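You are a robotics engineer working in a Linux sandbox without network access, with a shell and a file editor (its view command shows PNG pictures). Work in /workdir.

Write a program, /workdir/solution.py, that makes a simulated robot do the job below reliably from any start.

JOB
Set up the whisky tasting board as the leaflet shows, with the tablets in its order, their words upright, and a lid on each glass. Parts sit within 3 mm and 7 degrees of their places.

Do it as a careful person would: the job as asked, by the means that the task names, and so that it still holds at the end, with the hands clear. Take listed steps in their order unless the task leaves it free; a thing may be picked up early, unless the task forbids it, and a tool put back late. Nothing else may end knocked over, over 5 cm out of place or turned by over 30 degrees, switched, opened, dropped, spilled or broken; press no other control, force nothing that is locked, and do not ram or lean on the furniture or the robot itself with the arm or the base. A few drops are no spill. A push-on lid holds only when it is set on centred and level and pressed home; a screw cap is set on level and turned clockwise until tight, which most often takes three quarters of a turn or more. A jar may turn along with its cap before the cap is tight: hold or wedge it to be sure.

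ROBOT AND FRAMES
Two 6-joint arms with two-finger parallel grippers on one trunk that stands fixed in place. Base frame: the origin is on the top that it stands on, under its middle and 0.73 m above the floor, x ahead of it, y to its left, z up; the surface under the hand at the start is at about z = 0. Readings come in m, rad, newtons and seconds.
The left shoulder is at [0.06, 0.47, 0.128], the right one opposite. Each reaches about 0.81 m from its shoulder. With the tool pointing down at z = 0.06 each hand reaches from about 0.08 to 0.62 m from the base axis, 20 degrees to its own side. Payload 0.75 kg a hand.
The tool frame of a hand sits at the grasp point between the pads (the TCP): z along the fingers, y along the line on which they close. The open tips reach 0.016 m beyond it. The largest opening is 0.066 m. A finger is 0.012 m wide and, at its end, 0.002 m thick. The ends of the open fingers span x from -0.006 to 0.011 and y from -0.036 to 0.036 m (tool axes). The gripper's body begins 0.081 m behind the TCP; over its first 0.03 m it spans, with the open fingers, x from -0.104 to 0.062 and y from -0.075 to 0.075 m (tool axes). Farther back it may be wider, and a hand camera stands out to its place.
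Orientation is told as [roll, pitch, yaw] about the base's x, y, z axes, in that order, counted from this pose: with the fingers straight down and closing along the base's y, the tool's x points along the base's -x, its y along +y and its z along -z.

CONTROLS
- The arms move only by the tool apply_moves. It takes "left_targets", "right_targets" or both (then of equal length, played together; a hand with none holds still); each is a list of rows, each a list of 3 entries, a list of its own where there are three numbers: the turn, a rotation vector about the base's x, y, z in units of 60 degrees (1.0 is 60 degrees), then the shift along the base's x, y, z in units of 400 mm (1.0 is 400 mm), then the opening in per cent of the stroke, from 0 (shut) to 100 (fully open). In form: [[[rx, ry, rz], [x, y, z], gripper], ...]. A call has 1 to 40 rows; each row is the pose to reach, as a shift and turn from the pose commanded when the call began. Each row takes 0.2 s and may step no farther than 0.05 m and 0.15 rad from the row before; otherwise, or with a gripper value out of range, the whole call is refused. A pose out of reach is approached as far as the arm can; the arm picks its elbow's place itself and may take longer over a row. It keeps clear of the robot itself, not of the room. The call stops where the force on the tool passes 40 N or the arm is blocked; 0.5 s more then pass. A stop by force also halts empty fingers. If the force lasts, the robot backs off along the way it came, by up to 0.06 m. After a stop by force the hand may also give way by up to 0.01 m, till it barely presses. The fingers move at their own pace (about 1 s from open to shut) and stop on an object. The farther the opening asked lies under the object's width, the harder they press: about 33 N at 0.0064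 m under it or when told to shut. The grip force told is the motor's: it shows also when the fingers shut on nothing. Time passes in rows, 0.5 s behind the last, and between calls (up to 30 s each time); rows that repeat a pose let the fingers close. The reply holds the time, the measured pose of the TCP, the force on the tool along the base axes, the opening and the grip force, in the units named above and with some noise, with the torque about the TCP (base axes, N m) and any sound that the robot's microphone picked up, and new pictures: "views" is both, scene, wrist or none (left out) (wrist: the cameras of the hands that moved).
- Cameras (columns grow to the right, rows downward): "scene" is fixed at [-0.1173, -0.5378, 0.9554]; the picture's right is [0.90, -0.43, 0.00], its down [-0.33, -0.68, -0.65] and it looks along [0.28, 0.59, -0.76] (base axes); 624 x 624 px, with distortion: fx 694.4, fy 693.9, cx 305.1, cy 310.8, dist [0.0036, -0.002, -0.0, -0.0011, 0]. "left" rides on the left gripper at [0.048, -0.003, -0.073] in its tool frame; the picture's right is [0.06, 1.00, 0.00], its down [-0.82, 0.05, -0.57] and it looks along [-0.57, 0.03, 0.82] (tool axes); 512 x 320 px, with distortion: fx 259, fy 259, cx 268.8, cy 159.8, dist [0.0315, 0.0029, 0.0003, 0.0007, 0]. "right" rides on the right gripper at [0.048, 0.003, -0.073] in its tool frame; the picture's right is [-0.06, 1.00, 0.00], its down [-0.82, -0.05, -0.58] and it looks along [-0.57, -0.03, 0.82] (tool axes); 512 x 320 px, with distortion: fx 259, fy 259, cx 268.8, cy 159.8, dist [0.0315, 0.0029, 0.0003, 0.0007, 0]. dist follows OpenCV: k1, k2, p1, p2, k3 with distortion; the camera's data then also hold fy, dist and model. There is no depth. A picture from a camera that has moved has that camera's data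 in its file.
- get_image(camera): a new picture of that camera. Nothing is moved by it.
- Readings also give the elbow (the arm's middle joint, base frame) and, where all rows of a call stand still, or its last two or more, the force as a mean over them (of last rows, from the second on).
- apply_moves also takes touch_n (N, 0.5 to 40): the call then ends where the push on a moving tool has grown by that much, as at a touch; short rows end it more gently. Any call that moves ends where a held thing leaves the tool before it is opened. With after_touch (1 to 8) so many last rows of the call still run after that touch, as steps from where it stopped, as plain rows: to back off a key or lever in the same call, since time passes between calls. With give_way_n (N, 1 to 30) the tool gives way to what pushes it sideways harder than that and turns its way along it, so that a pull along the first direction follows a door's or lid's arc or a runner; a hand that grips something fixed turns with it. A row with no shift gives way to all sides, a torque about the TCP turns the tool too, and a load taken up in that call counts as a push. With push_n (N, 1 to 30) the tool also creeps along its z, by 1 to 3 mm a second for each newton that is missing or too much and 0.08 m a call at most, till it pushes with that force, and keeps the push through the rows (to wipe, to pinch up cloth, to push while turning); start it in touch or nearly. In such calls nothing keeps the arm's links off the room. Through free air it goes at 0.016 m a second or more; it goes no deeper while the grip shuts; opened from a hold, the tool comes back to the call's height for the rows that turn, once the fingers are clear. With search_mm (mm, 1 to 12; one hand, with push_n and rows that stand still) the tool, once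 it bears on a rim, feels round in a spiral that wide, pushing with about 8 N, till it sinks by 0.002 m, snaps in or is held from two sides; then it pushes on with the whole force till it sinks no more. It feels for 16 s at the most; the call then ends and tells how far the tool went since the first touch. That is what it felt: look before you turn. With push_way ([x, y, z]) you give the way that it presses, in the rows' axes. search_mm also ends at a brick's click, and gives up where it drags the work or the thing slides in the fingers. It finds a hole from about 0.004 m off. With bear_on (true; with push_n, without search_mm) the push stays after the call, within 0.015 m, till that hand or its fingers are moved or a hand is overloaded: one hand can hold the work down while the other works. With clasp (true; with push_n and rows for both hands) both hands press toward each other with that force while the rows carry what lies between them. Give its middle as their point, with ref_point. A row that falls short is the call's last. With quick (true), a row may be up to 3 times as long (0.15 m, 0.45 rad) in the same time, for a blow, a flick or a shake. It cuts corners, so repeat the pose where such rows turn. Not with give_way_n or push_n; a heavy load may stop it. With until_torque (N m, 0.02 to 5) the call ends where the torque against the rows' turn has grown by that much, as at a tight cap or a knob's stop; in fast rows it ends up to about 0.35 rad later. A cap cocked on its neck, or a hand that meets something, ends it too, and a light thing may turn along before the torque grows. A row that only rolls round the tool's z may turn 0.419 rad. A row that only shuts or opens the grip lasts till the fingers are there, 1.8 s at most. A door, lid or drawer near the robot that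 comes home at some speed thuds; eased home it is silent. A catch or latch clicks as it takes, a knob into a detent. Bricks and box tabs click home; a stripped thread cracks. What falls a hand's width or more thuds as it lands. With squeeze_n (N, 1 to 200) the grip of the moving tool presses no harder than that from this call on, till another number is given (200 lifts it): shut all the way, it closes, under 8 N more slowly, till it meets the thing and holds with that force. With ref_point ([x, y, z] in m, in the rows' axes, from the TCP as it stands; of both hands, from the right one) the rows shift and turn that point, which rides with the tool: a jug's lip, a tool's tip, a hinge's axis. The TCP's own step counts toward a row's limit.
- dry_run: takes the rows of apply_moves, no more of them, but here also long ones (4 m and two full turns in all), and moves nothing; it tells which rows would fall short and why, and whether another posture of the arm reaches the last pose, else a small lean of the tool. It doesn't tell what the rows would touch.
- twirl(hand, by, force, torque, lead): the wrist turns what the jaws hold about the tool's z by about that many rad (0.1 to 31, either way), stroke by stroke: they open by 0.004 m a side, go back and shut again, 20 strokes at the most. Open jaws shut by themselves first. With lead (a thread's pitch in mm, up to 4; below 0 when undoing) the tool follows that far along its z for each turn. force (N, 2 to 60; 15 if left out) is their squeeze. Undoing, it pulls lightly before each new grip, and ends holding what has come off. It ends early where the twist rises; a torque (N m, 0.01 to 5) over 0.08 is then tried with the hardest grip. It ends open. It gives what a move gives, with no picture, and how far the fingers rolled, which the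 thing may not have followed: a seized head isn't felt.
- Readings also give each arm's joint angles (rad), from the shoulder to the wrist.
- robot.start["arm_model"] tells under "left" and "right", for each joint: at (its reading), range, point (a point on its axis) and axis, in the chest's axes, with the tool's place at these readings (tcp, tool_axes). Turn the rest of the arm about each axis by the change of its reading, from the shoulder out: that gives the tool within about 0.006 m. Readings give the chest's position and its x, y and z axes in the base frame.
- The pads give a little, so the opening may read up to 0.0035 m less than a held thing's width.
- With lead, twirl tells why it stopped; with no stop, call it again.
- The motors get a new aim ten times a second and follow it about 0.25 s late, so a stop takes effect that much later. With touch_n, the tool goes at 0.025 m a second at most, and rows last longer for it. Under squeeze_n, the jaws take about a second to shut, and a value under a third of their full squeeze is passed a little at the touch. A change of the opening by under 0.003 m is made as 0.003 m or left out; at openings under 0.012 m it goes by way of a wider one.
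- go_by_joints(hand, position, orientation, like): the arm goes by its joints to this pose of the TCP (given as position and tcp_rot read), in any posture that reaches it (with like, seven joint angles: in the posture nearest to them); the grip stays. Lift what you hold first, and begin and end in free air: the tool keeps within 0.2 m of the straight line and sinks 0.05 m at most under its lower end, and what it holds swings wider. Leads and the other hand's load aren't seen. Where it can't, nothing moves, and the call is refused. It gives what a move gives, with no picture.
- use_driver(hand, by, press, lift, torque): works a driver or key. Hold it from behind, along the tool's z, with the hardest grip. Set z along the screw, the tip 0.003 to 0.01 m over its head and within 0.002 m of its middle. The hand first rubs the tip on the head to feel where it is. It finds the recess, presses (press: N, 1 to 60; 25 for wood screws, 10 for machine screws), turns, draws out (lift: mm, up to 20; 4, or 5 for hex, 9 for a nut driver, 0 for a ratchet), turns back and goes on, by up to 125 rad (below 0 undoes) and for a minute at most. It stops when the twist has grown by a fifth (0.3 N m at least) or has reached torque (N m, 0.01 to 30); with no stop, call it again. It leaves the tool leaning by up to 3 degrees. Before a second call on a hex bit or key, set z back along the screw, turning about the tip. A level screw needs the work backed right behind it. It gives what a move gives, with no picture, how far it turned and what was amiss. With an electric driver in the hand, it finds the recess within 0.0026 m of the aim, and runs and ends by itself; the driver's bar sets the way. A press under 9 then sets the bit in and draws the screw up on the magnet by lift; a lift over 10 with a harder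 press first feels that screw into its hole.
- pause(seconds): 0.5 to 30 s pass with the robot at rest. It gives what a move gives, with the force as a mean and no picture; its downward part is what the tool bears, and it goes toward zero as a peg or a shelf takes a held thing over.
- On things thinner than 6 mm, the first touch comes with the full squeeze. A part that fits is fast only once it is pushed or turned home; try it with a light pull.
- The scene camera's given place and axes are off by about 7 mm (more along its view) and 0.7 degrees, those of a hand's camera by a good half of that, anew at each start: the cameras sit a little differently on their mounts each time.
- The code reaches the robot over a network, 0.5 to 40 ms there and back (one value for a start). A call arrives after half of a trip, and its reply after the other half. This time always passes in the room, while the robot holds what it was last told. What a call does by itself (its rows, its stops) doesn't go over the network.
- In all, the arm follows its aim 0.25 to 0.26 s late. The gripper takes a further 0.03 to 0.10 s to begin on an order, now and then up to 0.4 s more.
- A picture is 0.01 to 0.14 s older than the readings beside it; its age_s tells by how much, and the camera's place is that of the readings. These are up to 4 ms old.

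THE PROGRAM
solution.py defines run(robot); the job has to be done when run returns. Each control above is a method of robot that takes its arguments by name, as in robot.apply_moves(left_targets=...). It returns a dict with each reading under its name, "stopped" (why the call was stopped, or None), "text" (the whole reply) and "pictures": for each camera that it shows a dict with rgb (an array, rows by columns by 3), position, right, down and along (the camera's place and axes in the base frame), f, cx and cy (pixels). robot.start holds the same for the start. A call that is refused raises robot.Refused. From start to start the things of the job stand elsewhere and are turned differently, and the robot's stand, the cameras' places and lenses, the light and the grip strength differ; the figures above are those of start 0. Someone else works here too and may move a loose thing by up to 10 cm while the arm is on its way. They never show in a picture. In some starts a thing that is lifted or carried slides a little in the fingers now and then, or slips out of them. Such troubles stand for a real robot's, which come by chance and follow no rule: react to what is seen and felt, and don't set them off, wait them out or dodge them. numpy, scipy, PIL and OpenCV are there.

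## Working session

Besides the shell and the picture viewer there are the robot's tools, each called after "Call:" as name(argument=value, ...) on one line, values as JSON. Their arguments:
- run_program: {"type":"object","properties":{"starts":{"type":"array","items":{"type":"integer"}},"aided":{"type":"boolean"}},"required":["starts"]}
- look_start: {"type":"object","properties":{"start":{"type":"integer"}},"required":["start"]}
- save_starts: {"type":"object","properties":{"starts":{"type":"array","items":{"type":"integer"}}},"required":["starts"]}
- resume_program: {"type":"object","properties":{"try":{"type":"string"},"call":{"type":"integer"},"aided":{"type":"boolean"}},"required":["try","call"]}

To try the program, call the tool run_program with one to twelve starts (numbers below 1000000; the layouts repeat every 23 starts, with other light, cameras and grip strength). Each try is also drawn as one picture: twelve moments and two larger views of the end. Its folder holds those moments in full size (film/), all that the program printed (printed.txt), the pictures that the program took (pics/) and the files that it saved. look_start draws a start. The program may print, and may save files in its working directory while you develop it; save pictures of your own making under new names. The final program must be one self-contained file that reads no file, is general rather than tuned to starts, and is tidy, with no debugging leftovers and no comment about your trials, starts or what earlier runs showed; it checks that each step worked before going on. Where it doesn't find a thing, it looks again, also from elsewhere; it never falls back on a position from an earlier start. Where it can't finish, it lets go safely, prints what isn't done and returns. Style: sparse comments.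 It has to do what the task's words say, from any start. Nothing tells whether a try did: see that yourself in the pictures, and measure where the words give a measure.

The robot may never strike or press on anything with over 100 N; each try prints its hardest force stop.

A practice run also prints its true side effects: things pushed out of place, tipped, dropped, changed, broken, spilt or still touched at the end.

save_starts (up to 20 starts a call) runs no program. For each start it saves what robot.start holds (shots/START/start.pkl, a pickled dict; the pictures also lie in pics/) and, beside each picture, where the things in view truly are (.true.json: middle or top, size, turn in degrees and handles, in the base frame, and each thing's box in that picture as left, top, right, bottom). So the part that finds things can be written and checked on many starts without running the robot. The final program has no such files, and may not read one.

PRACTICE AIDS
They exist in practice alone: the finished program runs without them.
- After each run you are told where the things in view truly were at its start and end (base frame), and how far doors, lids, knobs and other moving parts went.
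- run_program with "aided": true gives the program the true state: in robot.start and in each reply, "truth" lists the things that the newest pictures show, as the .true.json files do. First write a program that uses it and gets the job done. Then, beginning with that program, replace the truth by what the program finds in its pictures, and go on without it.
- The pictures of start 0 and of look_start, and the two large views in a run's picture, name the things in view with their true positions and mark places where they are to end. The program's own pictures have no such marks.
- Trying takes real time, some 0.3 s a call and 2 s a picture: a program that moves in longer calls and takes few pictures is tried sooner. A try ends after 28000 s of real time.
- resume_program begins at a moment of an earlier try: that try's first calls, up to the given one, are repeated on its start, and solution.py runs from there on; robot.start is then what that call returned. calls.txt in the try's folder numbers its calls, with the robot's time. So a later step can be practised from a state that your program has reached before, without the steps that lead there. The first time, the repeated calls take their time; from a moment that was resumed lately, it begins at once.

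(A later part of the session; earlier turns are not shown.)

```bash
cd /workdir && cat src/d_view.py src/e_shapes.py src/f_calib.py
```

```text
# ---------------------------------------------------------------- pictures

STEP, FALL, DARK_LINE, THIN_LINE, ANY_LINE = range(5)
FINGER_OUTLINE = np.array([[20.3, 29.0, -45], [8.7, 0.2, 15.6], [-1.15, -0.2, 14.5], [-23.3, 6.0, -45]]) * MM


def sample(image, uv):
    flat = uv.astype(np.float32).reshape(uv.shape[0], -1, 2)
    values = cv2.remap(image, flat, None, cv2.INTER_LINEAR, borderMode=cv2.BORDER_REPLICATE)
    return values.reshape(uv.shape[:-1] + image.shape[2:])


def blur(image, sigma):
    return cv2.GaussianBlur(image, (0, 0), sigma)


def hues(colours):
    """Red and blue against green, on a log scale."""
    return np.log((colours[..., ::2] + 6) / (colours[..., 1:2] + 6))


def finger_outlines(width):
    return [(FINGER_OUTLINE + [0, width / 2, 0]) * [1, side, 1] for side in (1, -1)]


def contrast(change, colour):
    """Strength of a change of colour; one of hue counts more than one of light."""
    level = norm(colour, axis=-1) + 25
    light = (change * colour).sum(-1) / (level - 24.9)
    return np.sqrt(0.6 * light ** 2 + 6 * np.maximum((change ** 2).sum(-1) - light ** 2, 0)) / level


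class View:
    """A picture of a hand camera with the readings that go with it."""

    def __init__(self, arm, picture):
        self.arm, self.joints, self.width = arm, arm.joints, arm.width
        self.image = blur(picture["rgb"].astype(np.float32), 0.7)
        self.focal = np.array([picture["f"], picture.get("fy", picture["f"])], np.float32)
        self.centre = np.array([picture["cx"], picture["cy"]], np.float32)
        self.lens = np.float32(picture["dist"])
        self.size = np.array(self.image.shape[1::-1])
        self.place()

    def place(self, spare=0.0):
        """Takes over the arm's present calibration. With spare, edges that touch the fingers' insides stay in sight."""
        self.tool = self.arm.true_pose(self.joints)
        self.pose = self.tool @ self.arm.mount
        self.free, self.maps = np.ones(self.image.shape[:2], np.uint8), {}
        for outline in finger_outlines(self.width + 2 * spare):
            self.hide(carry(self.tool, outline), 4)

    def hide(self, points, margin):
        """Leaves out the part of the picture that a convex thing covers."""
        points = carry(inverse(self.pose), points)
        points = points[points[:, 2] > 8 * MM]
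        if len(points) > 2:
            hull = cv2.convexHull(np.clip(self.pixels(points), -4000, 4000).astype(np.int32))
            cv2.fillConvexPoly(self.free, hull, 0)
            cv2.polylines(self.free, [hull], True, 0, 2 * margin)

    def pixels(self, points):
        """Where points given in the camera's frame show."""
        z = np.maximum(points[..., 2], 1e-3)
        x, y = points[..., 0] / z, points[..., 1] / z
        k1, k2, p1, p2, _ = self.lens
        rr = np.minimum(x * x + y * y, 3)
        gain = 1 + rr * (k1 + rr * k2) + 2 * (p1 * y + p2 * x)
        return np.stack([x * gain + p2 * rr, y * gain + p1 * rr], -1) * self.focal + self.centre

    def project(self, points):
        return self.pixels(carry(inverse(self.pose), points))

    def shows(self, uv):
        inside = (uv[..., 0] > 2) & (uv[..., 1] > 2) & (uv[..., 0] < self.size[0] - 3) & (uv[..., 1] < self.size[1] - 3)
        u, v = (np.where(inside, uv[..., i] + 0.5, 0).astype(np.int32) for i in (0, 1))
        return inside & (self.free[v, u] > 0)

    def edges_near(self, uv, normals, kinds, scale, spread):
        """How far along each normal the nearest fitting edge lies, and how clear it is."""
        half = np.select([kinds < DARK_LINE, kinds == THIN_LINE], [0.5, 1.5], np.clip(1.1 * MM * scale, 1.5, 6))[:, None, None]
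        ticks = np.arange(-2.5 * spread - 1.5, 2.5 * spread + 1.6, 0.5)
        spots = uv[:, None] + normals[:, None] * ticks[:, None]
        along = normals[:, None, ::-1] * [1, -1]

        def strip(across):
            return sum(sample(self.image, spots + normals[:, None] * across + along * k) for k in (-1, 0, 1)) / 3

        before, after = strip(-half), strip(half)
        colour = (before + after).mean(1, keepdims=True) / 2
        fall = (before - after)[..., 0] / (colour[..., 0] + 15)
        kind = kinds[:, None]
        strength = np.where(kind == FALL, fall, contrast(before - after, colour))
        if (kinds >= DARK_LINE).any():
            middle = (strip(-half / 3) + strip(half / 3)).mean(-1) / 2
            level = colour.mean(-1) + 15
            dip, uneven = ((before + after).mean(-1) / 2 - middle) / level, 0.3 * abs((before - after).mean(-1)) / level
            strength = np.where(kind < DARK_LINE, strength, (np.where(kind == ANY_LINE, abs(dip), dip) - uneven) / 2)
        low, mid, high = strength[:, :-2], strength[:, 1:-1], strength[:, 2:]
        peaks = (mid >= low) & (mid > high) & (mid > 0.015)
        merit = peaks * np.sqrt(np.clip(mid, 0, 0.2)) * np.exp(-0.5 * (ticks[1:-1] / spread / 1.5) ** 2)
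        pick = np.arange(len(uv)), merit.argmax(1)
        low, mid, high = low[pick], mid[pick], high[pick]
        offsets = ticks[1:-1][pick[1]] + 0.25 * (low - high) / np.minimum(low - 2 * mid + high, -1e-6)
        return offsets * peaks[pick], peaks[pick] * np.clip(mid / 0.06, 0, 1)

    def edge_map(self, lines, tolerance):
        """For eight directions, how clear an edge or a dark line there is near each pixel."""
        if (lines, tolerance) not in self.maps:
            image = self.image
            if lines:
                grey = image.mean(-1)
                xx, xy, yy = (cv2.Sobel(grey, -1, a, 2 - a) / 4 for a in (2, 1, 0))
                strength = np.maximum(np.sqrt((xx - yy) ** 2 + 4 * xy ** 2) - 0.5 * np.maximum(-xx - yy, 0) * 4, 0)
                strength *= (xx + yy > 0) / (blur(grey, 2) + 15) / 0.1
            else:
                dx, dy = cv2.Sobel(image, -1, 1, 0) / 8, cv2.Sobel(image, -1, 0, 1) / 8
                xx, yy = contrast(dx, image) ** 2, contrast(dy, image) ** 2
                xy = (contrast(dx + dy, image) ** 2 - xx - yy) / 2
                xx, xy, yy = blur(xx, 0.8), blur(xy, 0.8), blur(yy, 0.8)
                strength = ((xx - yy) ** 2 + 4 * xy ** 2) ** 0.25 / 0.08
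            strength = np.clip(strength * 1.15 - 0.15, 0, 1) * self.free
            double = np.arctan2(2 * xy, xx - yy)
            disc = cv2.getStructuringElement(cv2.MORPH_ELLIPSE, (2 * tolerance + 1,) * 2)
            layers = []
            for k in range(8):
                layer = strength * np.clip(2.5 * np.cos(double - k * np.pi / 4) - 1.2, 0, 1)
                layer = blur(cv2.dilate(layer, disc), 0.6 * tolerance)
                layers.append(255 * layer * (1 - 0.7 * blur(layer, 4 + 2 * tolerance)))
            self.maps[lines, tolerance] = np.array(layers).astype(np.uint8)
        return self.maps[lines, tolerance]


# ---------------------------------------------------------------- outlines and their fit

class Outline:
    """The edges that a shape shows from a given eye point."""

    def __init__(self):
        self.creases, self.flanks, self.tubes = np.zeros((0, 15)), np.zeros((0, 5)), np.zeros((0, 8))

    def sweep(self, corners, origins, outward, up, kind=STEP, inner=False):
        """Adds the creases of an anticlockwise profile at each station; inner ones show within the silhouette too."""
        corners = np.array(corners, float) * MM
        sides = unit(np.diff(corners, axis=0))[:, ::-1] * [1, -1]
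        axes = np.stack(np.broadcast_arrays(outward, up, origins)[:2], 1)
        for corner, first, second in zip(corners[1:-1], sides, sides[1:]):
            parts = [origins + corner @ axes, np.cross(axes[:, 0], axes[:, 1]), first @ axes, second @ axes]
            flags = [kind, inner, first[0] * second[1] > first[1] * second[0]]
            self.creases = np.vstack([self.creases, np.c_[np.hstack(parts), np.tile(flags, (len(axes), 1))]])
        return self

    def rims(self, corners, count=40, centre=(0, 0, 0), **options):
        return self.sweep(corners, np.tile(np.array(centre, float) * MM, (count, 1)), circle(1, 0, count), Z, **options)

    def straight(self, corners, first, last, outward, up, count, **options):
        origins = np.linspace(first, last, count) * MM
        return self.sweep(corners, origins, np.array(outward, float), np.array(up, float), **options)

    def flank(self, profile, count, kind=STEP):
        """Adds the sides of a turned body with this profile of radii and heights."""
        points, tangents = along_curve(np.array(profile, float) * MM, count)
        self.flanks = np.vstack([self.flanks, np.c_[points, tangents[:, 1], -tangents[:, 0], np.full(count, kind)]])
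        return self

    def tube(self, path, radius, count, kind=STEP):
        points, tangents = along_curve(np.array(path, float) * MM, count)
        self.tubes = np.vstack([self.tubes, np.c_[points, tangents, np.tile([radius * MM, kind], (count, 1))]])
        return self

    def seen_from(self, eye):
        """Points on the edges, the outward normals of their planes of sight, and their kinds."""
        points, tangents, first, second = (self.creases[:, k:k + 3] for k in (0, 3, 6, 9))
        rays = points - eye
        front = [(rays * normal).sum(1) < 0 for normal in (first, second)]
        planes = unit(np.cross(rays, tangents))
        outward = np.where((front[0] & front[1])[:, None], first, first + second)
        planes *= np.sign((planes * outward).sum(1, keepdims=True))
        keep = np.where(front[0] == front[1], front[0] * self.creases[:, 13], self.creases[:, 14]) > 0
        found = [np.c_[points, planes, self.creases[:, 12]][keep]]
        r, z, nr, nz, kinds = self.flanks.T
        cosine = (nr * r - nz * (eye[2] - z)) / (nr * np.hypot(eye[0], eye[1]) + 1e-12)
        centres, radii = self.tubes[:, :3], self.tubes[:, 6:7]
        across = unit(np.cross(centres - eye, self.tubes[:, 3:6]))
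        for side in (1, -1):
            angle = np.arctan2(eye[1], eye[0]) + side * np.arccos(np.clip(cosine, -1, 1))
            c, s = np.cos(angle), np.sin(angle)
            found.append(np.c_[r * c, r * s, z, nr * c, nr * s, nz, kinds][abs(cosine) < 0.95])
            found.append(np.c_[centres + side * radii * across, side * across, self.tubes[:, 7]][(radii[:, 0] > 0) | (side > 0)])
        found = np.vstack(found)
        return found[:, :3], found[:, 3:6], found[:, 6].astype(int)


def along_curve(corners, count):
    lengths = np.r_[0, np.cumsum(norm(np.diff(corners, axis=0), axis=1))]
    curve = make_interp_spline(lengths, corners, min(2, len(corners) - 1))
    at = (np.arange(count) + 0.5) / count * lengths[-1]
    return curve(at), unit(curve(at, 1))


Fit = namedtuple("Fit", "pose support closeness count weight")
FINE, COARSE = (3, 2, 1.5, 1.5), (8, 6, 4, 3, 2, 1.5)


def fit(outline, pose, views, play, pivot=None, spreads=(4, 3, 2, 1.5, 1, 1)):
    """Draws an outline onto the edges in the views.

    play is how far the pose may be off, in degrees and mm about the pivot. The result tells what share
    of the edge points found an edge, how closely, how many were in sight, and how well they fix the pose.
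    """
    pivot = pose if pivot is None else pivot
    local = inverse(pivot) @ pose
    prior = np.diag(1 / (np.array(play, float) * np.repeat([DEG, MM], 3)) ** 2)
    change = np.zeros(6)
    for spread in spreads:
        placed, rows = twist(change) @ local, [np.zeros((0, 8))]
        for view in views:
            T = inverse(view.pose) @ pivot @ placed
            points, planes, kinds = outline.seen_from(inverse(T)[:3, 3])
            seen, facing = carry(T, points), planes @ T[:3, :3].T
            uv = view.pixels(seen)
            ok = view.shows(uv) & (seen[:, 2] > 15 * MM)
            if ok.any():
                scale = view.focal[0] / seen[ok, 2]
                offsets, clarity = view.edges_near(uv[ok], unit(facing[ok, :2]), kinds[ok], scale, spread)
                lever, push = carry(placed, points[ok]) - change[3:], planes[ok] @ placed[:3, :3].T
                gain = scale / norm(facing[ok, :2], axis=1)
                rows.append(np.c_[np.c_[np.cross(lever, push), push] * gain[:, None], offsets, clarity])
        rows = np.vstack(rows)
        slopes, offsets, clarity = rows[:, :6], rows[:, 6], rows[:, 7]
        step = np.zeros(6)
        for width in np.array([2, 1.4, 1, 1, 1]) * spread * 0.6:
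            trust = clarity / (1 + ((offsets - slopes @ step) / width) ** 2) ** 2 / (0.3 + 0.3 * spread) ** 2
            weight = slopes.T @ (slopes * trust[:, None])
            step = np.linalg.solve(weight + prior, slopes.T @ (trust * offsets) - prior @ change)
        change = change + step
    misses, shares = abs(offsets - slopes @ step), np.minimum(2 * clarity, 1) / max(len(rows), 1)
    return Fit(pivot @ twist(change) @ local, shares @ (misses < spread), shares @ np.exp(-misses ** 2), len(rows), weight)


def match(outline, pose, moves, views, tolerance, most=70):
    """For each move of a pose, how well the outline lies on edges, and in how many views."""
    total, sight = np.zeros((2, len(moves)))
    for view in views:
        back = inverse(view.pose)
        T = back @ pose
        points, planes, kinds = outline.seen_from(inverse(T)[:3, 3])
        keep = np.flatnonzero(kinds < THIN_LINE)
        keep = keep[np.linspace(0, len(keep) - 1, min(most, len(keep))).astype(int)]
        if T[2, 3] < 0.02 or (abs(view.pixels(carry(T, points)) - view.size / 2) > view.size / 2 + 60).any(1).all():
            continue
        facing = planes[keep] @ T[:3, :3].T
        layer = np.rint(np.arctan2(facing[:, 1], facing[:, 0]) / (np.pi / 8)).astype(int) % 8
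        uv = view.pixels(carry(np.float32(back @ moves @ pose), np.float32(points[keep])))
        ok = view.shows(uv)
        u, v = (np.where(ok, uv[..., i] + 0.5, 0).astype(np.int32) for i in (0, 1))
        for lines in set(kinds[keep] == DARK_LINE):
            values = view.edge_map(bool(lines), tolerance)[layer, v, u] * (ok & ((kinds[keep] == DARK_LINE) == lines))
            total += values.mean(1) / 255
        sight += ok.mean(1)
    return total, sight


# ---------------------------------------------------------------- the things, in mm

BOARD_TOP = 24
STATIONS = (-125, -45, 35)
GLASS_ROW, SLOT_ROW, JUG_SPOT = 18, -40, 122


def board_outline():
    outline = Outline()

    def border(x, y, half_x, half_y, step, side):
        for way, long, short in ((X, half_y, half_x), (Y, half_x, half_y)):
            for out in (way, -way):
                middle, run = np.array([x, y, BOARD_TOP]) + out * short, np.cross(Z, out) * (long - 2)
                outline.straight([(0, -1), (0, 0), (-1, 0)], middle - run, middle + run, out * side, Z,
                                 max(2, int(2 * long / step)), kind=FALL, inner=True)

    border(0, 0, 170, 56, 6, 1)
    for x, y, radius in [(x, GLASS_ROW, 27.5) for x in STATIONS] + [(JUG_SPOT, 0, 26.5)]:
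        outline.sweep([(0, -1), (0, 0), (-1, 0)], (circle(radius, BOARD_TOP, 40) + [x, y, 0]) * MM,
                      -circle(1, 0, 40), Z, kind=FALL, inner=True)
    for x in STATIONS:
        border(x, SLOT_ROW, 22.8, 3.8, 3.5, -1)
    return outline


def fingers_outline(width):
    outline = Outline()
    for corners in finger_outlines(width):
        for ends, count in zip(([0, 1], [1, 2], [2, 3]), (24, 6, 24)):
            outline.tube(corners[ends] / MM, 0, count)
    return outline


BOARD_OUTLINE = board_outline()


def ring(radius, z):
    return circle(radius, z, 40)[np.r_[:40, 0]]


def ball_ring(radius, z, size, count=8):
    return np.c_[circle(radius, z, count), np.full(count, size)] * MM


class Kind:
    """What the parts of one sort share. A part's origin is the middle of its underside.

    It is held at the height waist, where it is width wide, with the fingers closing along one of closings.
    It repeats itself after a turn by heading, and sinks by depth into its place.
    """
    heading = None
    closings = np.arange(0, 360, 15) * DEG
    depth = 10 * MM
    hover = 45 * MM


BOWL = [(13, 47), (22, 55), (27.9, 76), (23.6, 100), (20.8, 123)]


class Glass(Kind):
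    name = "glass"
    height, waist, width, opening, squeeze = 125 * MM, 76 * MM, 55 * MM, 66 * MM, 20
    hover = 68 * MM
    body = outline = Outline().tube(ring(20.55, 125.4), 0, 60, DARK_LINE).flank(BOWL, 20, ANY_LINE)
    in_hand = Outline().tube(ring(20.55, 125.4), 0, 60, DARK_LINE).tube(ring(7.9, 43.7), 0, 30, THIN_LINE).flank(BOWL, 12, ANY_LINE)
    side_outline = Outline().flank(BOWL, 20).tube([(0, 0, 10), (0, 0, 36)], 2.2, 8).tube(ring(26, 1), 0, 30)
    lying = frame(turn(1, 88.5 * DEG), (-0.062, 0, 0.026))
    solids = [Solid(np.eye(4), 0, 0.1, 0.028), Solid(np.eye(4), 0.1, 0.125, 0.0235)]
    balls = np.vstack([beads((0, 0, 76, 29), (0, 0, 106, 26), 2), beads((0, 0, 15, 8), (0, 0, 45, 16), 2), ball_ring(22, 4, 4, 12)])


class Lid(Kind):
    name = "lid"
    height, waist, width, opening, squeeze = 25 * MM, 18.5 * MM, 15 * MM, 34 * MM, 20
    depth = 7 * MM
    body = outline = in_hand = (Outline().rims([(17, 5), (24, 5), (24, 8), (8, 8)], 48).flank([(8, 10), (8, 22)], 5)
                                .rims([(8, 20), (8, 23.5), (6.5, 25), (0, 25)], 20))
    solids = [Solid(np.eye(4), 0, 0.008, 0.024), Solid(np.eye(4), 0, 0.025, 0.008)]
    balls = np.vstack([ball_ring(21, 6, 4, 12), ball_ring(13, 4, 4, 6)])


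JUG_LIP = [(22 * np.cos(a), 22 * np.sin(a)) for a in np.radians(np.arange(-120, 121, 30))]
JUG_LIP = np.c_[[(-28, 0), (-26, -4.5), (-19, -12.5)] + JUG_LIP + [(-19, 12.5), (-26, 4.5), (-28, 0)], np.full(15, 67.3)]
JUG_HANDLE = [(26, 0, 62.5), (33, 0, 63.5), (39, 0, 58.5), (41.5, 0, 50), (39, 0, 41), (30, 0, 31)]


class Jug(Kind):
    name = "jug"
    height, waist, width, opening, squeeze = 68 * MM, 30 * MM, 48 * MM, 64 * MM, 20
    hover = 58 * MM
    closings = np.add.outer([90, 270], np.arange(-36, 37, 12)).ravel() * DEG
    heading = 2 * np.pi
    body = Outline().tube(ring(22, 67.3), 0, 40).flank([(25, 3), (25, 32)], 6)
    outline = in_hand = (Outline().tube(JUG_LIP, 0, 60).flank([(25, 3), (25, 32)], 8).flank([(24.6, 36), (21.5, 53)], 4)
                         .rims([(0, 0), (24, 0), (25, 1.5), (25, 30)], 30).tube(JUG_HANDLE, 3.2, 14))
    solids = [Solid(np.eye(4), 0, 0.068, 0.025), Solid(shift([0.0085, 0, 0]), 0.025, 0.068, 0.005, (0.0315, 0))]
    balls = np.vstack([ball_ring(20, 5, 5, 12), beads((0, 0, 26, 26), (0, 0, 50, 28), 2), beads((33, 0, 38, 10), (36, 0, 58, 10), 2)])


def tablet_outline(bottom):
    """The edges of a tablet that stands this deep in a slot."""
    def section(a, b):
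        return (np.array([(1, -1), (1, 1), (-1, 1), (-1, -1), (1, -1), (1, 1)]) * [a - 0.2, b - 0.2]).tolist()

    outline = Outline().straight(section(22, 3), (0, 0, bottom + 2), (0, 0, 42), X, Y, 14)
    for corners, run, outward, count in ((section(3, 22), 20 * X, Y, 16), (section(22, 22), 1.5 * Y, X, 2)):
        outline.straight(corners[:4], 22 * Z - run, 22 * Z + run, outward, Z, count, inner=True)
        if not bottom:
            outline.straight(corners[2:], 22 * Z - run, 22 * Z + run, outward, Z, count)
    return outline


class Tablet(Kind):
    name = "tablet"
    height, waist, width, opening, squeeze = 44 * MM, 31 * MM, 43 * MM, 54 * MM, 20
    closings = np.array([0, np.pi])
    depth = 15 * MM
    heading = np.pi
    outline, in_hand = tablet_outline(15), tablet_outline(0)
    solids = [Solid(np.eye(4), 0, 0.044, 0, (0.022, 0.003))]
    balls = np.vstack([beads((-18, 0, z, 4), (18, 0, z, 4), 5) for z in (4, 22)])


LEAN = frame(turn(0, 63 * DEG))
LEAFLET = Outline()
for ends in ([(-205, 0, 0), (205, 0, 0)], [(-210, 5, 0), (-210, 292, 0)], [(210, 5, 0), (210, 292, 0)]):
    LEAFLET.tube(carry(LEAN, np.array(ends, float)), 0, 40)
LEAFLET_SOLIDS = [Solid(LEAN @ shift([0, 0.1485, 0]), -0.05, 0.001, 0, (0.21, 0.1485)), block((-0.21, 0.11, 0), (0.21, 0.2, 0.2))]
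LEAFLET_TABLETS = np.array([(-76, 61.5, 0), (-47.5, 57.5, 0), (-18.5, 52.5, 0)]) * MM


# ---------------------------------------------------------------- calibration

# Joint offsets, camera mount and seat of an arm: how far each may be off.
ARM_PLAY = np.r_[[3 * DEG] * 6, [0.5 * DEG] * 3, [4 * MM] * 3, [0.6 * DEG] * 2, 1e-6, 6 * MM, 6 * MM, 2 * MM]
MODEL_NOISE = np.diag(np.repeat([0.03 * DEG, 0.15 * MM], 3) ** 2)

Sighting = namedtuple("Sighting", "arm joints seen root")


def sighting(view, found):
    """Where a fit about the camera puts a thing in the camera's frame, and how surely."""
    root = np.linalg.cholesky(inverse(inverse(found.weight + 100 * np.eye(6)) + MODEL_NOISE)).T
    return Sighting(view.arm, view.joints, inverse(view.pose) @ found.pose, root)


def sight_board(view, guesses, roughly):
    """Fits the board in one view. Roughly placed cameras are first turned till the outline matches."""
    fits = []
    for guess in guesses:
        if roughly:
            angles = np.arange(-8, 8.1) * DEG
            turns = grid(angles, angles, np.arange(-6, 7, 2) * DEG, [0], [0], [0])
            moves = view.pose @ twist(turns) @ inverse(view.pose)
            guess = moves[match(BOARD_OUTLINE, guess, moves, [view], 2, 120)[0].argmax()] @ guess
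        spreads = (5, 4, 3, 2, 1.5, 1, 1) if roughly else (3, 2, 1.5, 1, 1)
        fits.append(fit(BOARD_OUTLINE, guess, [view], (4, 4, 4, 15, 15, 15), view.pose, spreads))
    best = max(range(len(fits)), key=lambda i: fits[i].support * fits[i].count)
    found = fits[best]
    return (best, sighting(view, found)) if found.support > 0.75 and found.count > 120 else (None, None)


def sight_fingers(views):
    """Fits the open fingers in the mean of several views, in which all else blurs away."""
    view = copy.copy(views[0])
    view.image = np.mean([v.image for v in views], 0)
    view.free, view.maps = np.ones_like(view.free), {}
    outline = fingers_outline(np.mean([v.width for v in views]))
    offsets = np.arange(-10, 10.1) * MM
    moves = view.tool @ shift(grid(offsets, offsets, offsets[::2])) @ inverse(view.tool)
    guess = moves[match(outline, view.tool, moves, [view], 2)[0].argmax()] @ view.tool
    found = fit(outline, guess, [view], (0.7, 0.7, 0.7, 5, 5, 5), view.pose, (5, 4, 3, 2, 1.5, 1, 1))
    note("fingers", view.arm.name, found.support, found.count)
    return sighting(view, found) if found.support > 0.7 else None


def calibrate(arms, board, sightings, fingers):
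    """Finds the arms' errors from sightings of the board; returns the board's pose and each sighting's misfit."""
    groups = [[s for s in sightings if s.arm is arm] for arm in arms]
    tables = [[np.array(column) for column in list(zip(*group))[1:]] for group in groups]

    def adopt(x):
        for arm, errors in zip(arms, x[3:].reshape(len(arms), -1) * ARM_PLAY):
            arm.offsets, arm.mount = errors[:6], arm.given_mount @ twist(errors[6:12])
            arm.seat = shift(arm.shoulder) @ twist(errors[12:]) @ shift(-arm.shoulder)
        return board @ upright(0.01 * x[0], 0.01 * x[1], 0, 0.03 * x[2])

    def misfits(x):
        back, parts = inverse(adopt(x)), [np.zeros((0, 6))]
        for arm, table in zip(arms, tables):
            if table:
                joints, seen, roots = table
                parts.append(np.einsum("nij,nj->ni", roots, untwist(seen @ back @ arm.true_pose(joints) @ arm.mount)))
        return np.vstack(parts)

    def residuals(x):
        misfit = misfits(x)
        size = norm(misfit, axis=1, keepdims=True) + 1e-9
        tips = [0.5 * s.root @ untwist(s.seen @ s.arm.mount) for s in fingers if s]
        return np.concatenate([(misfit * np.sqrt(6 * (np.hypot(size, 3) - 3)) / size).ravel(), *tips, x[3:]])

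    x = least_squares(residuals, np.zeros(3 + len(arms) * len(ARM_PLAY)), max_nfev=40).x
    sizes = dict(zip(map(id, sum(groups, [])), norm(misfits(x), axis=1)))
    return adopt(x), np.array([sizes[id(s)] for s in sightings])


# ---------------------------------------------------------------- maps of the table

CELL = 3 * MM
MAP_X, MAP_Y = np.arange(-0.06, 0.78, CELL), np.arange(-0.62, 0.72, CELL)
MAP_XY = grid(MAP_X, MAP_Y).reshape(len(MAP_X), len(MAP_Y), 2)


def colours_at(view, points, steepness=0.0):
    """The colours that a view shows at the points, and where it shows them at least so steeply."""
    seen = carry(np.float32(inverse(view.pose)), np.float32(points))
    uv = view.pixels(seen)
    shown = view.shows(uv) & (seen[..., 2] > 0.02) & (view.pose[2, 3] - points[..., 2] > steepness * norm(seen, axis=-1))
    return sample(view.image, uv), shown


def vote(views, height, test):
    """For each cell at this height, the share of the views in which its colour passes the test, and their number."""
    points = np.dstack([MAP_XY, np.full(MAP_XY.shape[:2], height)])
    votes, counts = np.zeros((2,) + points.shape[:2], np.float32)
    for view in views:
        colours, shown = colours_at(view, points, 0.55)
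        votes += shown * test(view, colours)
        counts += shown
    return votes / (counts + 0.5), counts


def peaks(scores, spacing, count):
    """The highest cells of a map that lie at least so far apart."""
    scores, found = scores.copy(), []
    for _ in range(count):
        found.append(np.unravel_index(scores.argmax(), scores.shape))
        scores[norm(MAP_XY - MAP_XY[found[-1]], axis=-1) < spacing] = -np.inf
    return found


def is_wood(view, colours):
    red, blue = np.moveaxis(hues(colours), -1, 0)
    return (red > 0.17) & (red < 0.5) & (blue < -0.3) & (colours[..., 0] > 70)


def place_oblong(shares, half, margin, yaws):
    """Where a map is high within an oblong and low in a margin round it: the score and the yaw for each cell."""
    reach = int(norm(np.add(half, margin)) / CELL) + 1
    ticks = np.arange(-reach, reach + 1) * CELL
    scores = []
    for yaw in yaws:
        along, across = abs(grid(ticks, ticks) @ turn(2, yaw)[:2, :2]).T.reshape(2, len(ticks), -1)
        inside = (along < half[0]) & (across < half[1])
        around = (along < half[0] + margin) & (across < half[1] + margin) & ~inside
        scores.append(cv2.filter2D(shares, -1, inside / inside.sum() - around / around.sum()))
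    return np.max(scores, 0), yaws[np.argmax(scores, 0)]


def guess_board(views):
    """The pose of the wooden oblong of the board's size, both ways round."""
    scores, yaws = place_oblong(vote(views, BOARD_TOP * MM, is_wood)[0], (0.17, 0.056), 0.03, np.arange(0, 180, 4) * DEG)
    cell = peaks(scores, 0, 1)[0]
    note("board guess", scores[cell], MAP_XY[cell], yaws[cell])
    return [upright(*MAP_XY[cell], 0, yaws[cell] + flip) for flip in (0, np.pi)]
```

```bash
cd /workdir && cat src/g_scene.py src/h_motion.py src/i_plan.py
```

```text
# ---------------------------------------------------------------- finding things

TINTS = {"yellow": (0.1, -1), "red": (1, 0.05), "blue": (-0.2, 1)}
NEUTRAL_HUE = np.array([0.08, -0.25])
RESTING_PLAY = (0.2, 0.2, 6, 4, 4, 1.5)
RACK_FLOOR = 5 * MM


def learn_table(views):
    """Takes the commonest hue that each camera sees before the robot for the table's."""
    points = grid(np.arange(0.1, 0.5, 0.01), np.arange(-0.2, 0.5, 0.01), [0])[None]
    for arm in {view.arm for view in views}:
        seen = [colours_at(view, points, 0.55) for view in views if view.arm is arm]
        arm.table_hue = np.median(hues(np.vstack([colours[shown] for colours, shown in seen])), 0)


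def is_table(view, colours):
    return norm(hues(colours) - view.arm.table_hue, axis=-1) < 0.13


def is_paper(view, colours):
    red, blue = np.moveaxis(hues(colours) - view.arm.table_hue, -1, 0)
    return (blue > 0.08) & (red < 0.25) & (colours[..., 1] > 110)


def has_tint(colours, tint):
    cast = hues(colours) - NEUTRAL_HUE
    return (cast @ unit(np.array(TINTS[tint])) > np.maximum(0.22, 0.92 * norm(cast, axis=-1))) & (colours.max(-1) > 45)


def steep_views(views, point, count=8):
    """The views that show a point best: from above and from near."""
    merits = []
    for view in views:
        seen = carry(inverse(view.pose), point[None])
        steepness = (view.pose[2, 3] - point[2]) / norm(seen)
        merits.append((seen[0, 2] > 0.02 and steepness > 0.55 and view.shows(view.pixels(seen))[0]) * steepness ** 2 / norm(seen))
    return [views[i] for i in np.argsort(merits)[::-1][:count] if merits[i] > 0]


def scan(outline, poses, views, area, tolerance=2):
    """For each cell of an area, how well the outline matches there in the best of the poses, and which that is."""
    scores, picks = np.zeros(area.shape), np.zeros(area.shape, int)
    height = carry(poses[0], outline.seen_from(inverse(poses[0])[:3, 2])[0])[:, 2].mean()
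    for i, j in grid(range(0, area.shape[0], 14), range(0, area.shape[1], 14)):
        tile = np.s_[i:i + 14, j:j + 14]
        cells = MAP_XY[tile][area[tile]]
        if len(cells):
            middle = cells.mean(0)
            moves = shift(np.c_[cells - middle, np.zeros(len(cells))])
            near = steep_views(views, np.r_[middle, height])
            results = [match(outline, upright(*middle) @ pose, moves, near, tolerance) for pose in poses]
            results = np.array([total / (sight + 0.15 * len(near) + 0.3) for total, sight in results])
            scores[tile][area[tile]], picks[tile][area[tile]] = results.max(0), results.argmax(0)
    return scores, picks


def headings(count, span=2 * np.pi):
    return [upright(0, 0, 0, yaw) for yaw in np.arange(count) * span / count]


def settle_fit(outline, pose, views, play=RESTING_PLAY):
    """Fits a thing that rests on something level."""
    middle = carry(pose, outline.seen_from(inverse(pose)[:3, 2])[0]).mean(0)
    return fit(outline, pose, steep_views(views, middle), play, shift(middle), (3, 2, 1.5, 1, 1))


def find_upright(kind, views, area, count):
    """Poses of round things that stand on the table."""
    scores, _ = scan(kind.body, [np.eye(4)], views, area)
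    poses = []
    for cell in peaks(scores, 0.04, count):
        pose = upright(*MAP_XY[cell])
        if kind.heading:
            near, nudges = steep_views(views, pose[:3, 3] + Z * kind.height), shift(grid(*[[-CELL, 0, CELL]] * 2, [0]))
            pose = max((pose @ T for T in headings(36)), key=lambda T: match(kind.outline, T, nudges, near, 2)[0].max())
        found = settle_fit(kind.outline, pose, views)
        note("found?", kind.name, MAP_XY[cell] / MM, scores[cell], found.support)
        if scores[cell] > 0.41 and found.support > 0.5:
            poses.append(found.pose)
    return poses


def find_lying(kind, views, area, count):
    """Poses of things that lie on their side."""
    rests = [T @ kind.lying for T in headings(36)]
    scores, picks = scan(kind.side_outline, rests, views, area)
    fits = []
    for cell in peaks(scores, 0.03, count + 3):
        fits.append(settle_fit(kind.side_outline, upright(*MAP_XY[cell]) @ rests[picks[cell]], views))
        note("lying?", kind.name, MAP_XY[cell] / MM, picks[cell], scores[cell], fits[-1].support)
    return [found.pose for found in sorted(fits, key=lambda found: -found.support)[:count] if found.support > 0.5]


def find_racked(tint, views, area):
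    """The pose of the tablet of this tint, found by its top edge."""
    shares, counts = vote(views, RACK_FLOOR + Tablet.height, lambda view, colours: has_tint(colours, tint))
    scores, yaws = place_oblong(shares, (0.022, 0.004), 0.012, np.arange(0, 180, 6) * DEG)
    scores *= area * np.clip((counts - 1) / 4, 0, 1)
    for cell in peaks(scores, 0.03, 2):
        found = settle_fit(Tablet.outline, upright(*MAP_XY[cell], RACK_FLOOR, yaws[cell]), views, RESTING_PLAY[:5] + (0.05,))
        note("tablet?", tint, MAP_XY[cell] / MM, scores[cell], found.support)
        if scores[cell] > 0.3 and found.support > 0.62:
            return [found.pose]
    return []


def find_leaflets(views, table):
    """Poses of the leaning sheets, found by their lower edges."""
    paper = vote(views, 0.0, is_paper)[0] - table
    ticks, yaws, scores = np.arange(-85, 86) * CELL, np.arange(-130, -49, 2) * DEG, []
    for yaw in yaws:
        along, back = (grid(ticks, ticks) @ turn(2, yaw)[:2, :2]).T.reshape(2, len(ticks), -1)
        inside = (abs(along) < 0.21) & (back > 0) & (back < 0.025)
        around = (abs(along) < 0.24) & (back > -0.015) & (back < 0.025) & ~inside
        scores.append(cv2.filter2D(paper, -1, inside / inside.sum() - around / around.sum()))
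    scores, yaws = np.max(scores, 0), yaws[np.argmax(scores, 0)]
    guesses = [upright(*MAP_XY[cell], 0, yaws[cell]) for cell in peaks(scores, 0.38, 3) if scores[cell] > 0.65]
    return [fit(LEAFLET, T, views, (0.2, 0.2, 3, 8, 8, 1), spreads=(6, 4, 3, 2, 1.5, 1)).pose for T in guesses]


def read_order(leaflet, views):
    """The tints of the tablets in the leaflet's picture of the finished board, or None."""
    points = carry(leaflet @ LEAN, LEAFLET_TABLETS[:, None] + grid(*[np.arange(-2, 3) * MM] * 2, [0]))
    seen = [colours for colours, shown in (colours_at(view, points, -1) for view in views) if shown.all()]
    if not seen:
        return None
    casts = hues(np.median(seen, (0, 2))) - NEUTRAL_HUE
    agreement = {order: min(unit(cast) @ unit(np.array(TINTS[tint])) * min(norm(cast) / 0.25, 1) for cast, tint in zip(casts, order))
                 for order in permutations(TINTS)}
    order = max(agreement, key=agreement.get)
    note("order", order, agreement[order], casts.ravel())
    return order if agreement[order] > 0.6 else None


def find_obstacles(views, area):
    """Stacks of boxes round whatever hides the table in an area, up to where the table shows past it."""
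    _, labels = cv2.connectedComponents(cv2.morphologyEx(np.uint8(area), cv2.MORPH_OPEN, np.ones((3, 3))))
    solids = []
    for label in range(1, labels.max() + 1):
        cells = MAP_XY[labels == label]
        for height in (0.04, 0.07, 0.11, 0.15, 0.2):
            middle, size, angle = cv2.minAreaRect(np.float32(cells))
            solids.append(Solid(upright(*middle, 0, angle * DEG), 0, height + 0.005, CELL, np.array(size) / 2))
            note("obstacle", np.array(middle) / MM, np.array(size) / MM, height)
            seen = [(view, *colours_at(view, np.c_[cells, np.full(len(cells), height)][None])) for view in views]
            cells = cells[~np.any([shown & is_table(view, colours) for view, colours, shown in seen], 0)[0]]
            if len(cells) < 8:
                break
    return solids


# ---------------------------------------------------------------- what is where

TRUNK = [Solid(np.eye(4), 0, 0.9, 0.035), Solid(np.eye(4), 0, 0.07, 0.052)]
UNKNOWN = [block((-1, -1, 0), (1, 1, 0.14)), block((0.51, -1, 0), (1, 1, 0.27))]


class Thing:
    """A part. While it is held, grip is its pose in the tool's frame; once it sits on the board, place is where."""

    def __init__(self, kind, pose, tint=None):
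        self.kind, self.pose, self.tint = kind, pose, tint
        self.name = "%s %s" % (tint, kind.name) if tint else kind.name
        self.grip = self.place = None
        self.bias = np.eye(4)

    @property
    def middle(self):
        return carry(self.pose, Z[None] * self.kind.waist)[0]

    @property
    def outline(self):
        return self.kind.outline if tilt_of(self.pose) < 0.5 else self.kind.side_outline

    def solids(self):
        return [solid.moved(self.pose) for solid in self.kind.solids]


class Scene:
    """The table with its walls, what stands on it for good, and the things of the job."""

    def __init__(self):
        self.back, self.left = 0.63, 0.57
        self.fixed, self.things, self.board = UNKNOWN, [], None

    def move_board(self, pose):
        pose = upright(*pose[:2, 3], 0, yaw_of(pose))
        for thing in self.things:
            if thing.place:
                thing.pose = pose @ inverse(self.board) @ thing.pose
        self.board = pose

    def holder(self, place):
        return next((thing for thing in self.things if thing.place is place), None)

    def mask(self, view, without=()):
        """Leaves the things out of a view."""
        for thing in self.things:
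            if thing not in without:
                view.hide(np.vstack([solid.corners() for solid in thing.solids()]), 3)

    def standing(self, without=()):
        board = [] if self.board is None else [Solid(self.board, 0, BOARD_TOP * MM, 0, (0.17, 0.056))]
        return TRUNK + self.fixed + board + [solid for thing in self.things if thing not in without for solid in thing.solids()]

    def solids(self, without=()):
        solids = self.standing(without) + [block((-1, -1, -0.2), (1, 1, 0))]
        for inset, low, high in ((0.03, 0, 2), (0, 0.27, 0.35)):
            solids += [block((self.back + inset, -1, low), (2, 1, high)), block((-1, self.left + inset, low), (1, 2, high))]
        return solids

    def free(self, margin, more=(), without=()):
        """The cells of the table that lie so far from all that stands on it."""
        points = np.dstack([MAP_XY, np.full(MAP_XY.shape[:2], 0.01)]).reshape(-1, 3)
        area = (points[:, 0] < self.back - margin) & (points[:, 1] < self.left - margin)
        for solid in self.standing(without) + list(more):
            area &= solid.distance(points) > margin
        return area.reshape(MAP_XY.shape[:2])


# ---------------------------------------------------------------- moving and looking round

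CRUISE = 0.19


class Hands:
    """Moves both arms through the known scene."""

    def __init__(self, robot):
        self.arms = [Arm(robot, name) for name in ("left", "right")]
        self.lens = {arm: View(arm, robot.start["pictures"][arm.name]) for arm in self.arms}
        self.scene = Scene()
        self.rng = np.random.default_rng(0)

    def other(self, arm):
        return self.arms[arm is self.arms[0]]

    def space(self, arm, opening=None, load=None, without=()):
        solids = self.scene.solids(without) + self.other(arm).base
        return Space(arm, solids, arm.opening if opening is None else opening, load)

    def park(self, arm):
        side = np.sign(arm.shoulder[1])
        spot = np.array([arm.shoulder[0] + 0.27, arm.shoulder[1] - side * 0.04, 0.29, 0, 0, 0])
        if norm(arm.state[:3] - spot[:3]) > 0.05:
            self.go(arm, spot)

    def go(self, arm, state, load=None, without=()):
        other = self.other(arm)
        if abs(other.state[1]) < 0.3 and abs(state[1] - arm.shoulder[1]) > 0.1:
            self.park(other)
        for _ in range(3):
            space = self.space(arm, load=load, without=without)
            space.solids += other.solids()
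            way = space.route(arm.state, state, CRUISE if load is None else 0, steady=load is not None)
            if way is None:
                raise Trouble("no free way for the %s arm" % arm.name)
            if not arm.follow(*way, 35 * MM if load is None else 22 * MM):
                return
            if load is not None:
                break
        raise Trouble("the %s arm was stopped on its way" % arm.name)

    def vantages(self, arm, targets, heights):
        """Free states round the targets, and how well the camera sees each target from them."""
        count = 3000
        low, high = targets.min(0) - 0.15, targets.max(0) + 0.15
        states = self.rng.uniform([*low[:2], heights[0], -2.6, -45 * DEG, 0], [*high[:2], heights[1], 2.6, 30 * DEG, 0], (count, 6))
        out = states[:, :2] - arm.shoulder[:2]
        states[:, 3] += np.arctan2(out[:, 1], out[:, 0])
        states = states[self.space(arm, FULL_OPENING).room(states) > 30 * MM]
        cameras = tool_pose(states) @ arm.mount
        seen = carry(inverse(cameras), targets)
        steep = (cameras[:, 2, 3:] - targets[:, 2]) / norm(seen, axis=-1)
        shown = self.lens[arm].shows(self.lens[arm].pixels(seen)) & (seen[..., 2] > 0.05)
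        return states, shown * np.clip((steep - 0.55) / 0.3, 0, 1)

    def tour(self, arm, states):
        views, states = [], list(states)
        arm.opening = FULL_OPENING
        while states:
            nearest = np.argmin([norm((s - arm.state) * STRIDE) for s in states])
            try:
                self.go(arm, states.pop(nearest))
                views.append(arm.look())
            except Trouble as trouble:
                note("tour", trouble)
                continue
        return views

    def look_over(self, arm, targets, count, heights=(0.2, 0.33)):
        """Takes views that between them show all targets from above."""
        states, quality = self.vantages(arm, targets, heights)
        need, chosen = np.ones(len(targets)), []
        for _ in range(min(count, len(states))):
            gain = quality @ need
            for i in chosen:
                gain *= np.clip(norm((states - states[i]) * STRIDE, axis=1) / 0.1, 0, 1)
            chosen.append(gain.argmax())
            need *= 1 - 0.7 * quality[chosen[-1]]
        return self.tour(arm, states[chosen])

    def look_at_board(self, arm, board, count):
        """Takes views of the board from postures that differ as much as they can."""
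        targets = carry(board, BOARD_OUTLINE.creases[::4, :3])
        states, quality = self.vantages(arm, targets, (0.17, 0.32))
        states = states[np.argsort(-np.minimum(3 * quality, 1).mean(1))[:50]]
        joints = arm.joints_for(tool_pose(states)) * [2, 2, 2, 1, 1.5, 0.5]
        chosen = [0]
        while len(chosen) < min(count, len(states)):
            chosen.append(np.min([norm(joints - joints[i], axis=1) for i in chosen], 0).argmax())
        return self.tour(arm, states[chosen])

    def look_round(self):
        views = []
        for arm, span, count in zip(self.arms[::-1], ((-0.27, 0.1), (0.0, 0.6)), (7, 12)):
            targets = grid(np.arange(0.02, 0.6, 0.03), np.arange(*span, 0.03), [0, 0.125])
            views += self.look_over(arm, targets, count)
        return views


# ---------------------------------------------------------------- choosing grips

PAD = np.array([3.2, 0, 8]) * MM
PITCHES = np.array([0, 10, -10, 20, -20, 30, -30, 40, -40, 48, -48]) * DEG

Plan = namedtuple("Plan", "cost arm grip goal")


def backed(tools, distance):
    return tools @ shift([0, 0, -distance])


def raised(poses, height):
    return shift([0, 0, height]) @ poses


def load_of(kind, grip):
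    return np.c_[carry(grip, kind.balls[:, :3]), kind.balls[:, 3]]


def turned_alike(kind, pose):
    """The poses in which a thing looks as it does in this one."""
    return pose @ np.array(headings(round(2 * np.pi / (kind.heading or 15 * DEG))))


def grips_of(kind, pose):
    """Poses of a thing in the tool's frame for each way to take it with the fingers closing level."""
    lines = (pose[:3, :3] @ turn(2, kind.closings))[..., 0]
    lines = lines[abs(lines[:, 2]) < 0.12]
    angles = grid(np.arctan2(lines[:, 1], lines[:, 0]) - np.pi / 2, PITCHES, [0])
    tools = tool_pose(np.c_[np.tile(carry(pose, Z[None] * kind.waist), (len(angles), 1)), angles]) @ shift(-PAD)
    grips = inverse(tools) @ pose
    spare = ball_gaps(kind.solids, carry(inverse(grips), hand_balls(kind.opening)[:, :3]), hand_balls(kind.opening)[:, 3])
    return grips[spare > 0]


def stance_costs(space, kind, tools, easy_pitch=35 * DEG):
    """How awkward it is to work at these tool poses; infinite where there is no room."""
    costs = np.full(len(tools), np.inf)
    states = space.arm.state_of(tools)
    room = space.room(states)
    ok = np.flatnonzero((room > 1.5 * MM) & (abs(states[:, 4]) < 52 * DEG) & (abs(states[:, 5]) < 20 * DEG))
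    if len(ok):
        around = np.stack([backed(tools[ok], kind.hover), backed(tools[ok], kind.hover / 2), raised(tools[ok], kind.depth + 25 * MM)])
        room = np.minimum(room[ok], space.room(space.arm.state_of(around)).min(0) - 2 * MM)
        joints = space.arm.joints_for(tools[ok])
        costs[ok] = np.where(room > 1.5 * MM, 14 * MM / np.clip(room, MM, 14 * MM) - 1, np.inf)
        costs[ok] += (states[ok, 4] / easy_pitch) ** 2 + 0.2 * (joints[:, 5] / (150 * DEG)) ** 2 + np.maximum(joints[:, 1] / (20 * DEG) - 1.5, 0) ** 2
        costs[ok] += np.maximum(3.5 - joints[:, 2] / (15 * DEG), 0) ** 2
    return costs


def plan_moves(spaces, kind, pose, goals, easy_pitch):
    """The ways to bring a thing from its pose to one of the goals with one grip, the best first."""
    plans = []
    grips = grips_of(kind, pose)
    for space in spaces:
        takes = stance_costs(space, kind, pose @ inverse(grips))
        usable = np.flatnonzero(np.isfinite(takes))
        if len(usable):
            tools = goals[None] @ inverse(grips[usable])[:, None]
            _, first, index = np.unique(tools.round(3).reshape(-1, 16) + 0.0, return_index=True, return_inverse=True, axis=0)
            puts = stance_costs(space, kind, tools.reshape(-1, 4, 4)[first], easy_pitch)[index].reshape(tools.shape[:2])
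            swing = space.arm.state_of(tools)[..., 3] - space.arm.state_of(pose @ inverse(grips[usable]))[:, None, 3]
            costs = takes[usable, None] + puts + 0.1 * abs(swing)
            plans += [Plan(costs[i, j], space.arm, grips[usable[i]], goals[j]) for i, j in enumerate(costs.argmin(1))]
    return sorted((plan for plan in plans if np.isfinite(plan.cost)), key=lambda plan: plan.cost)
```

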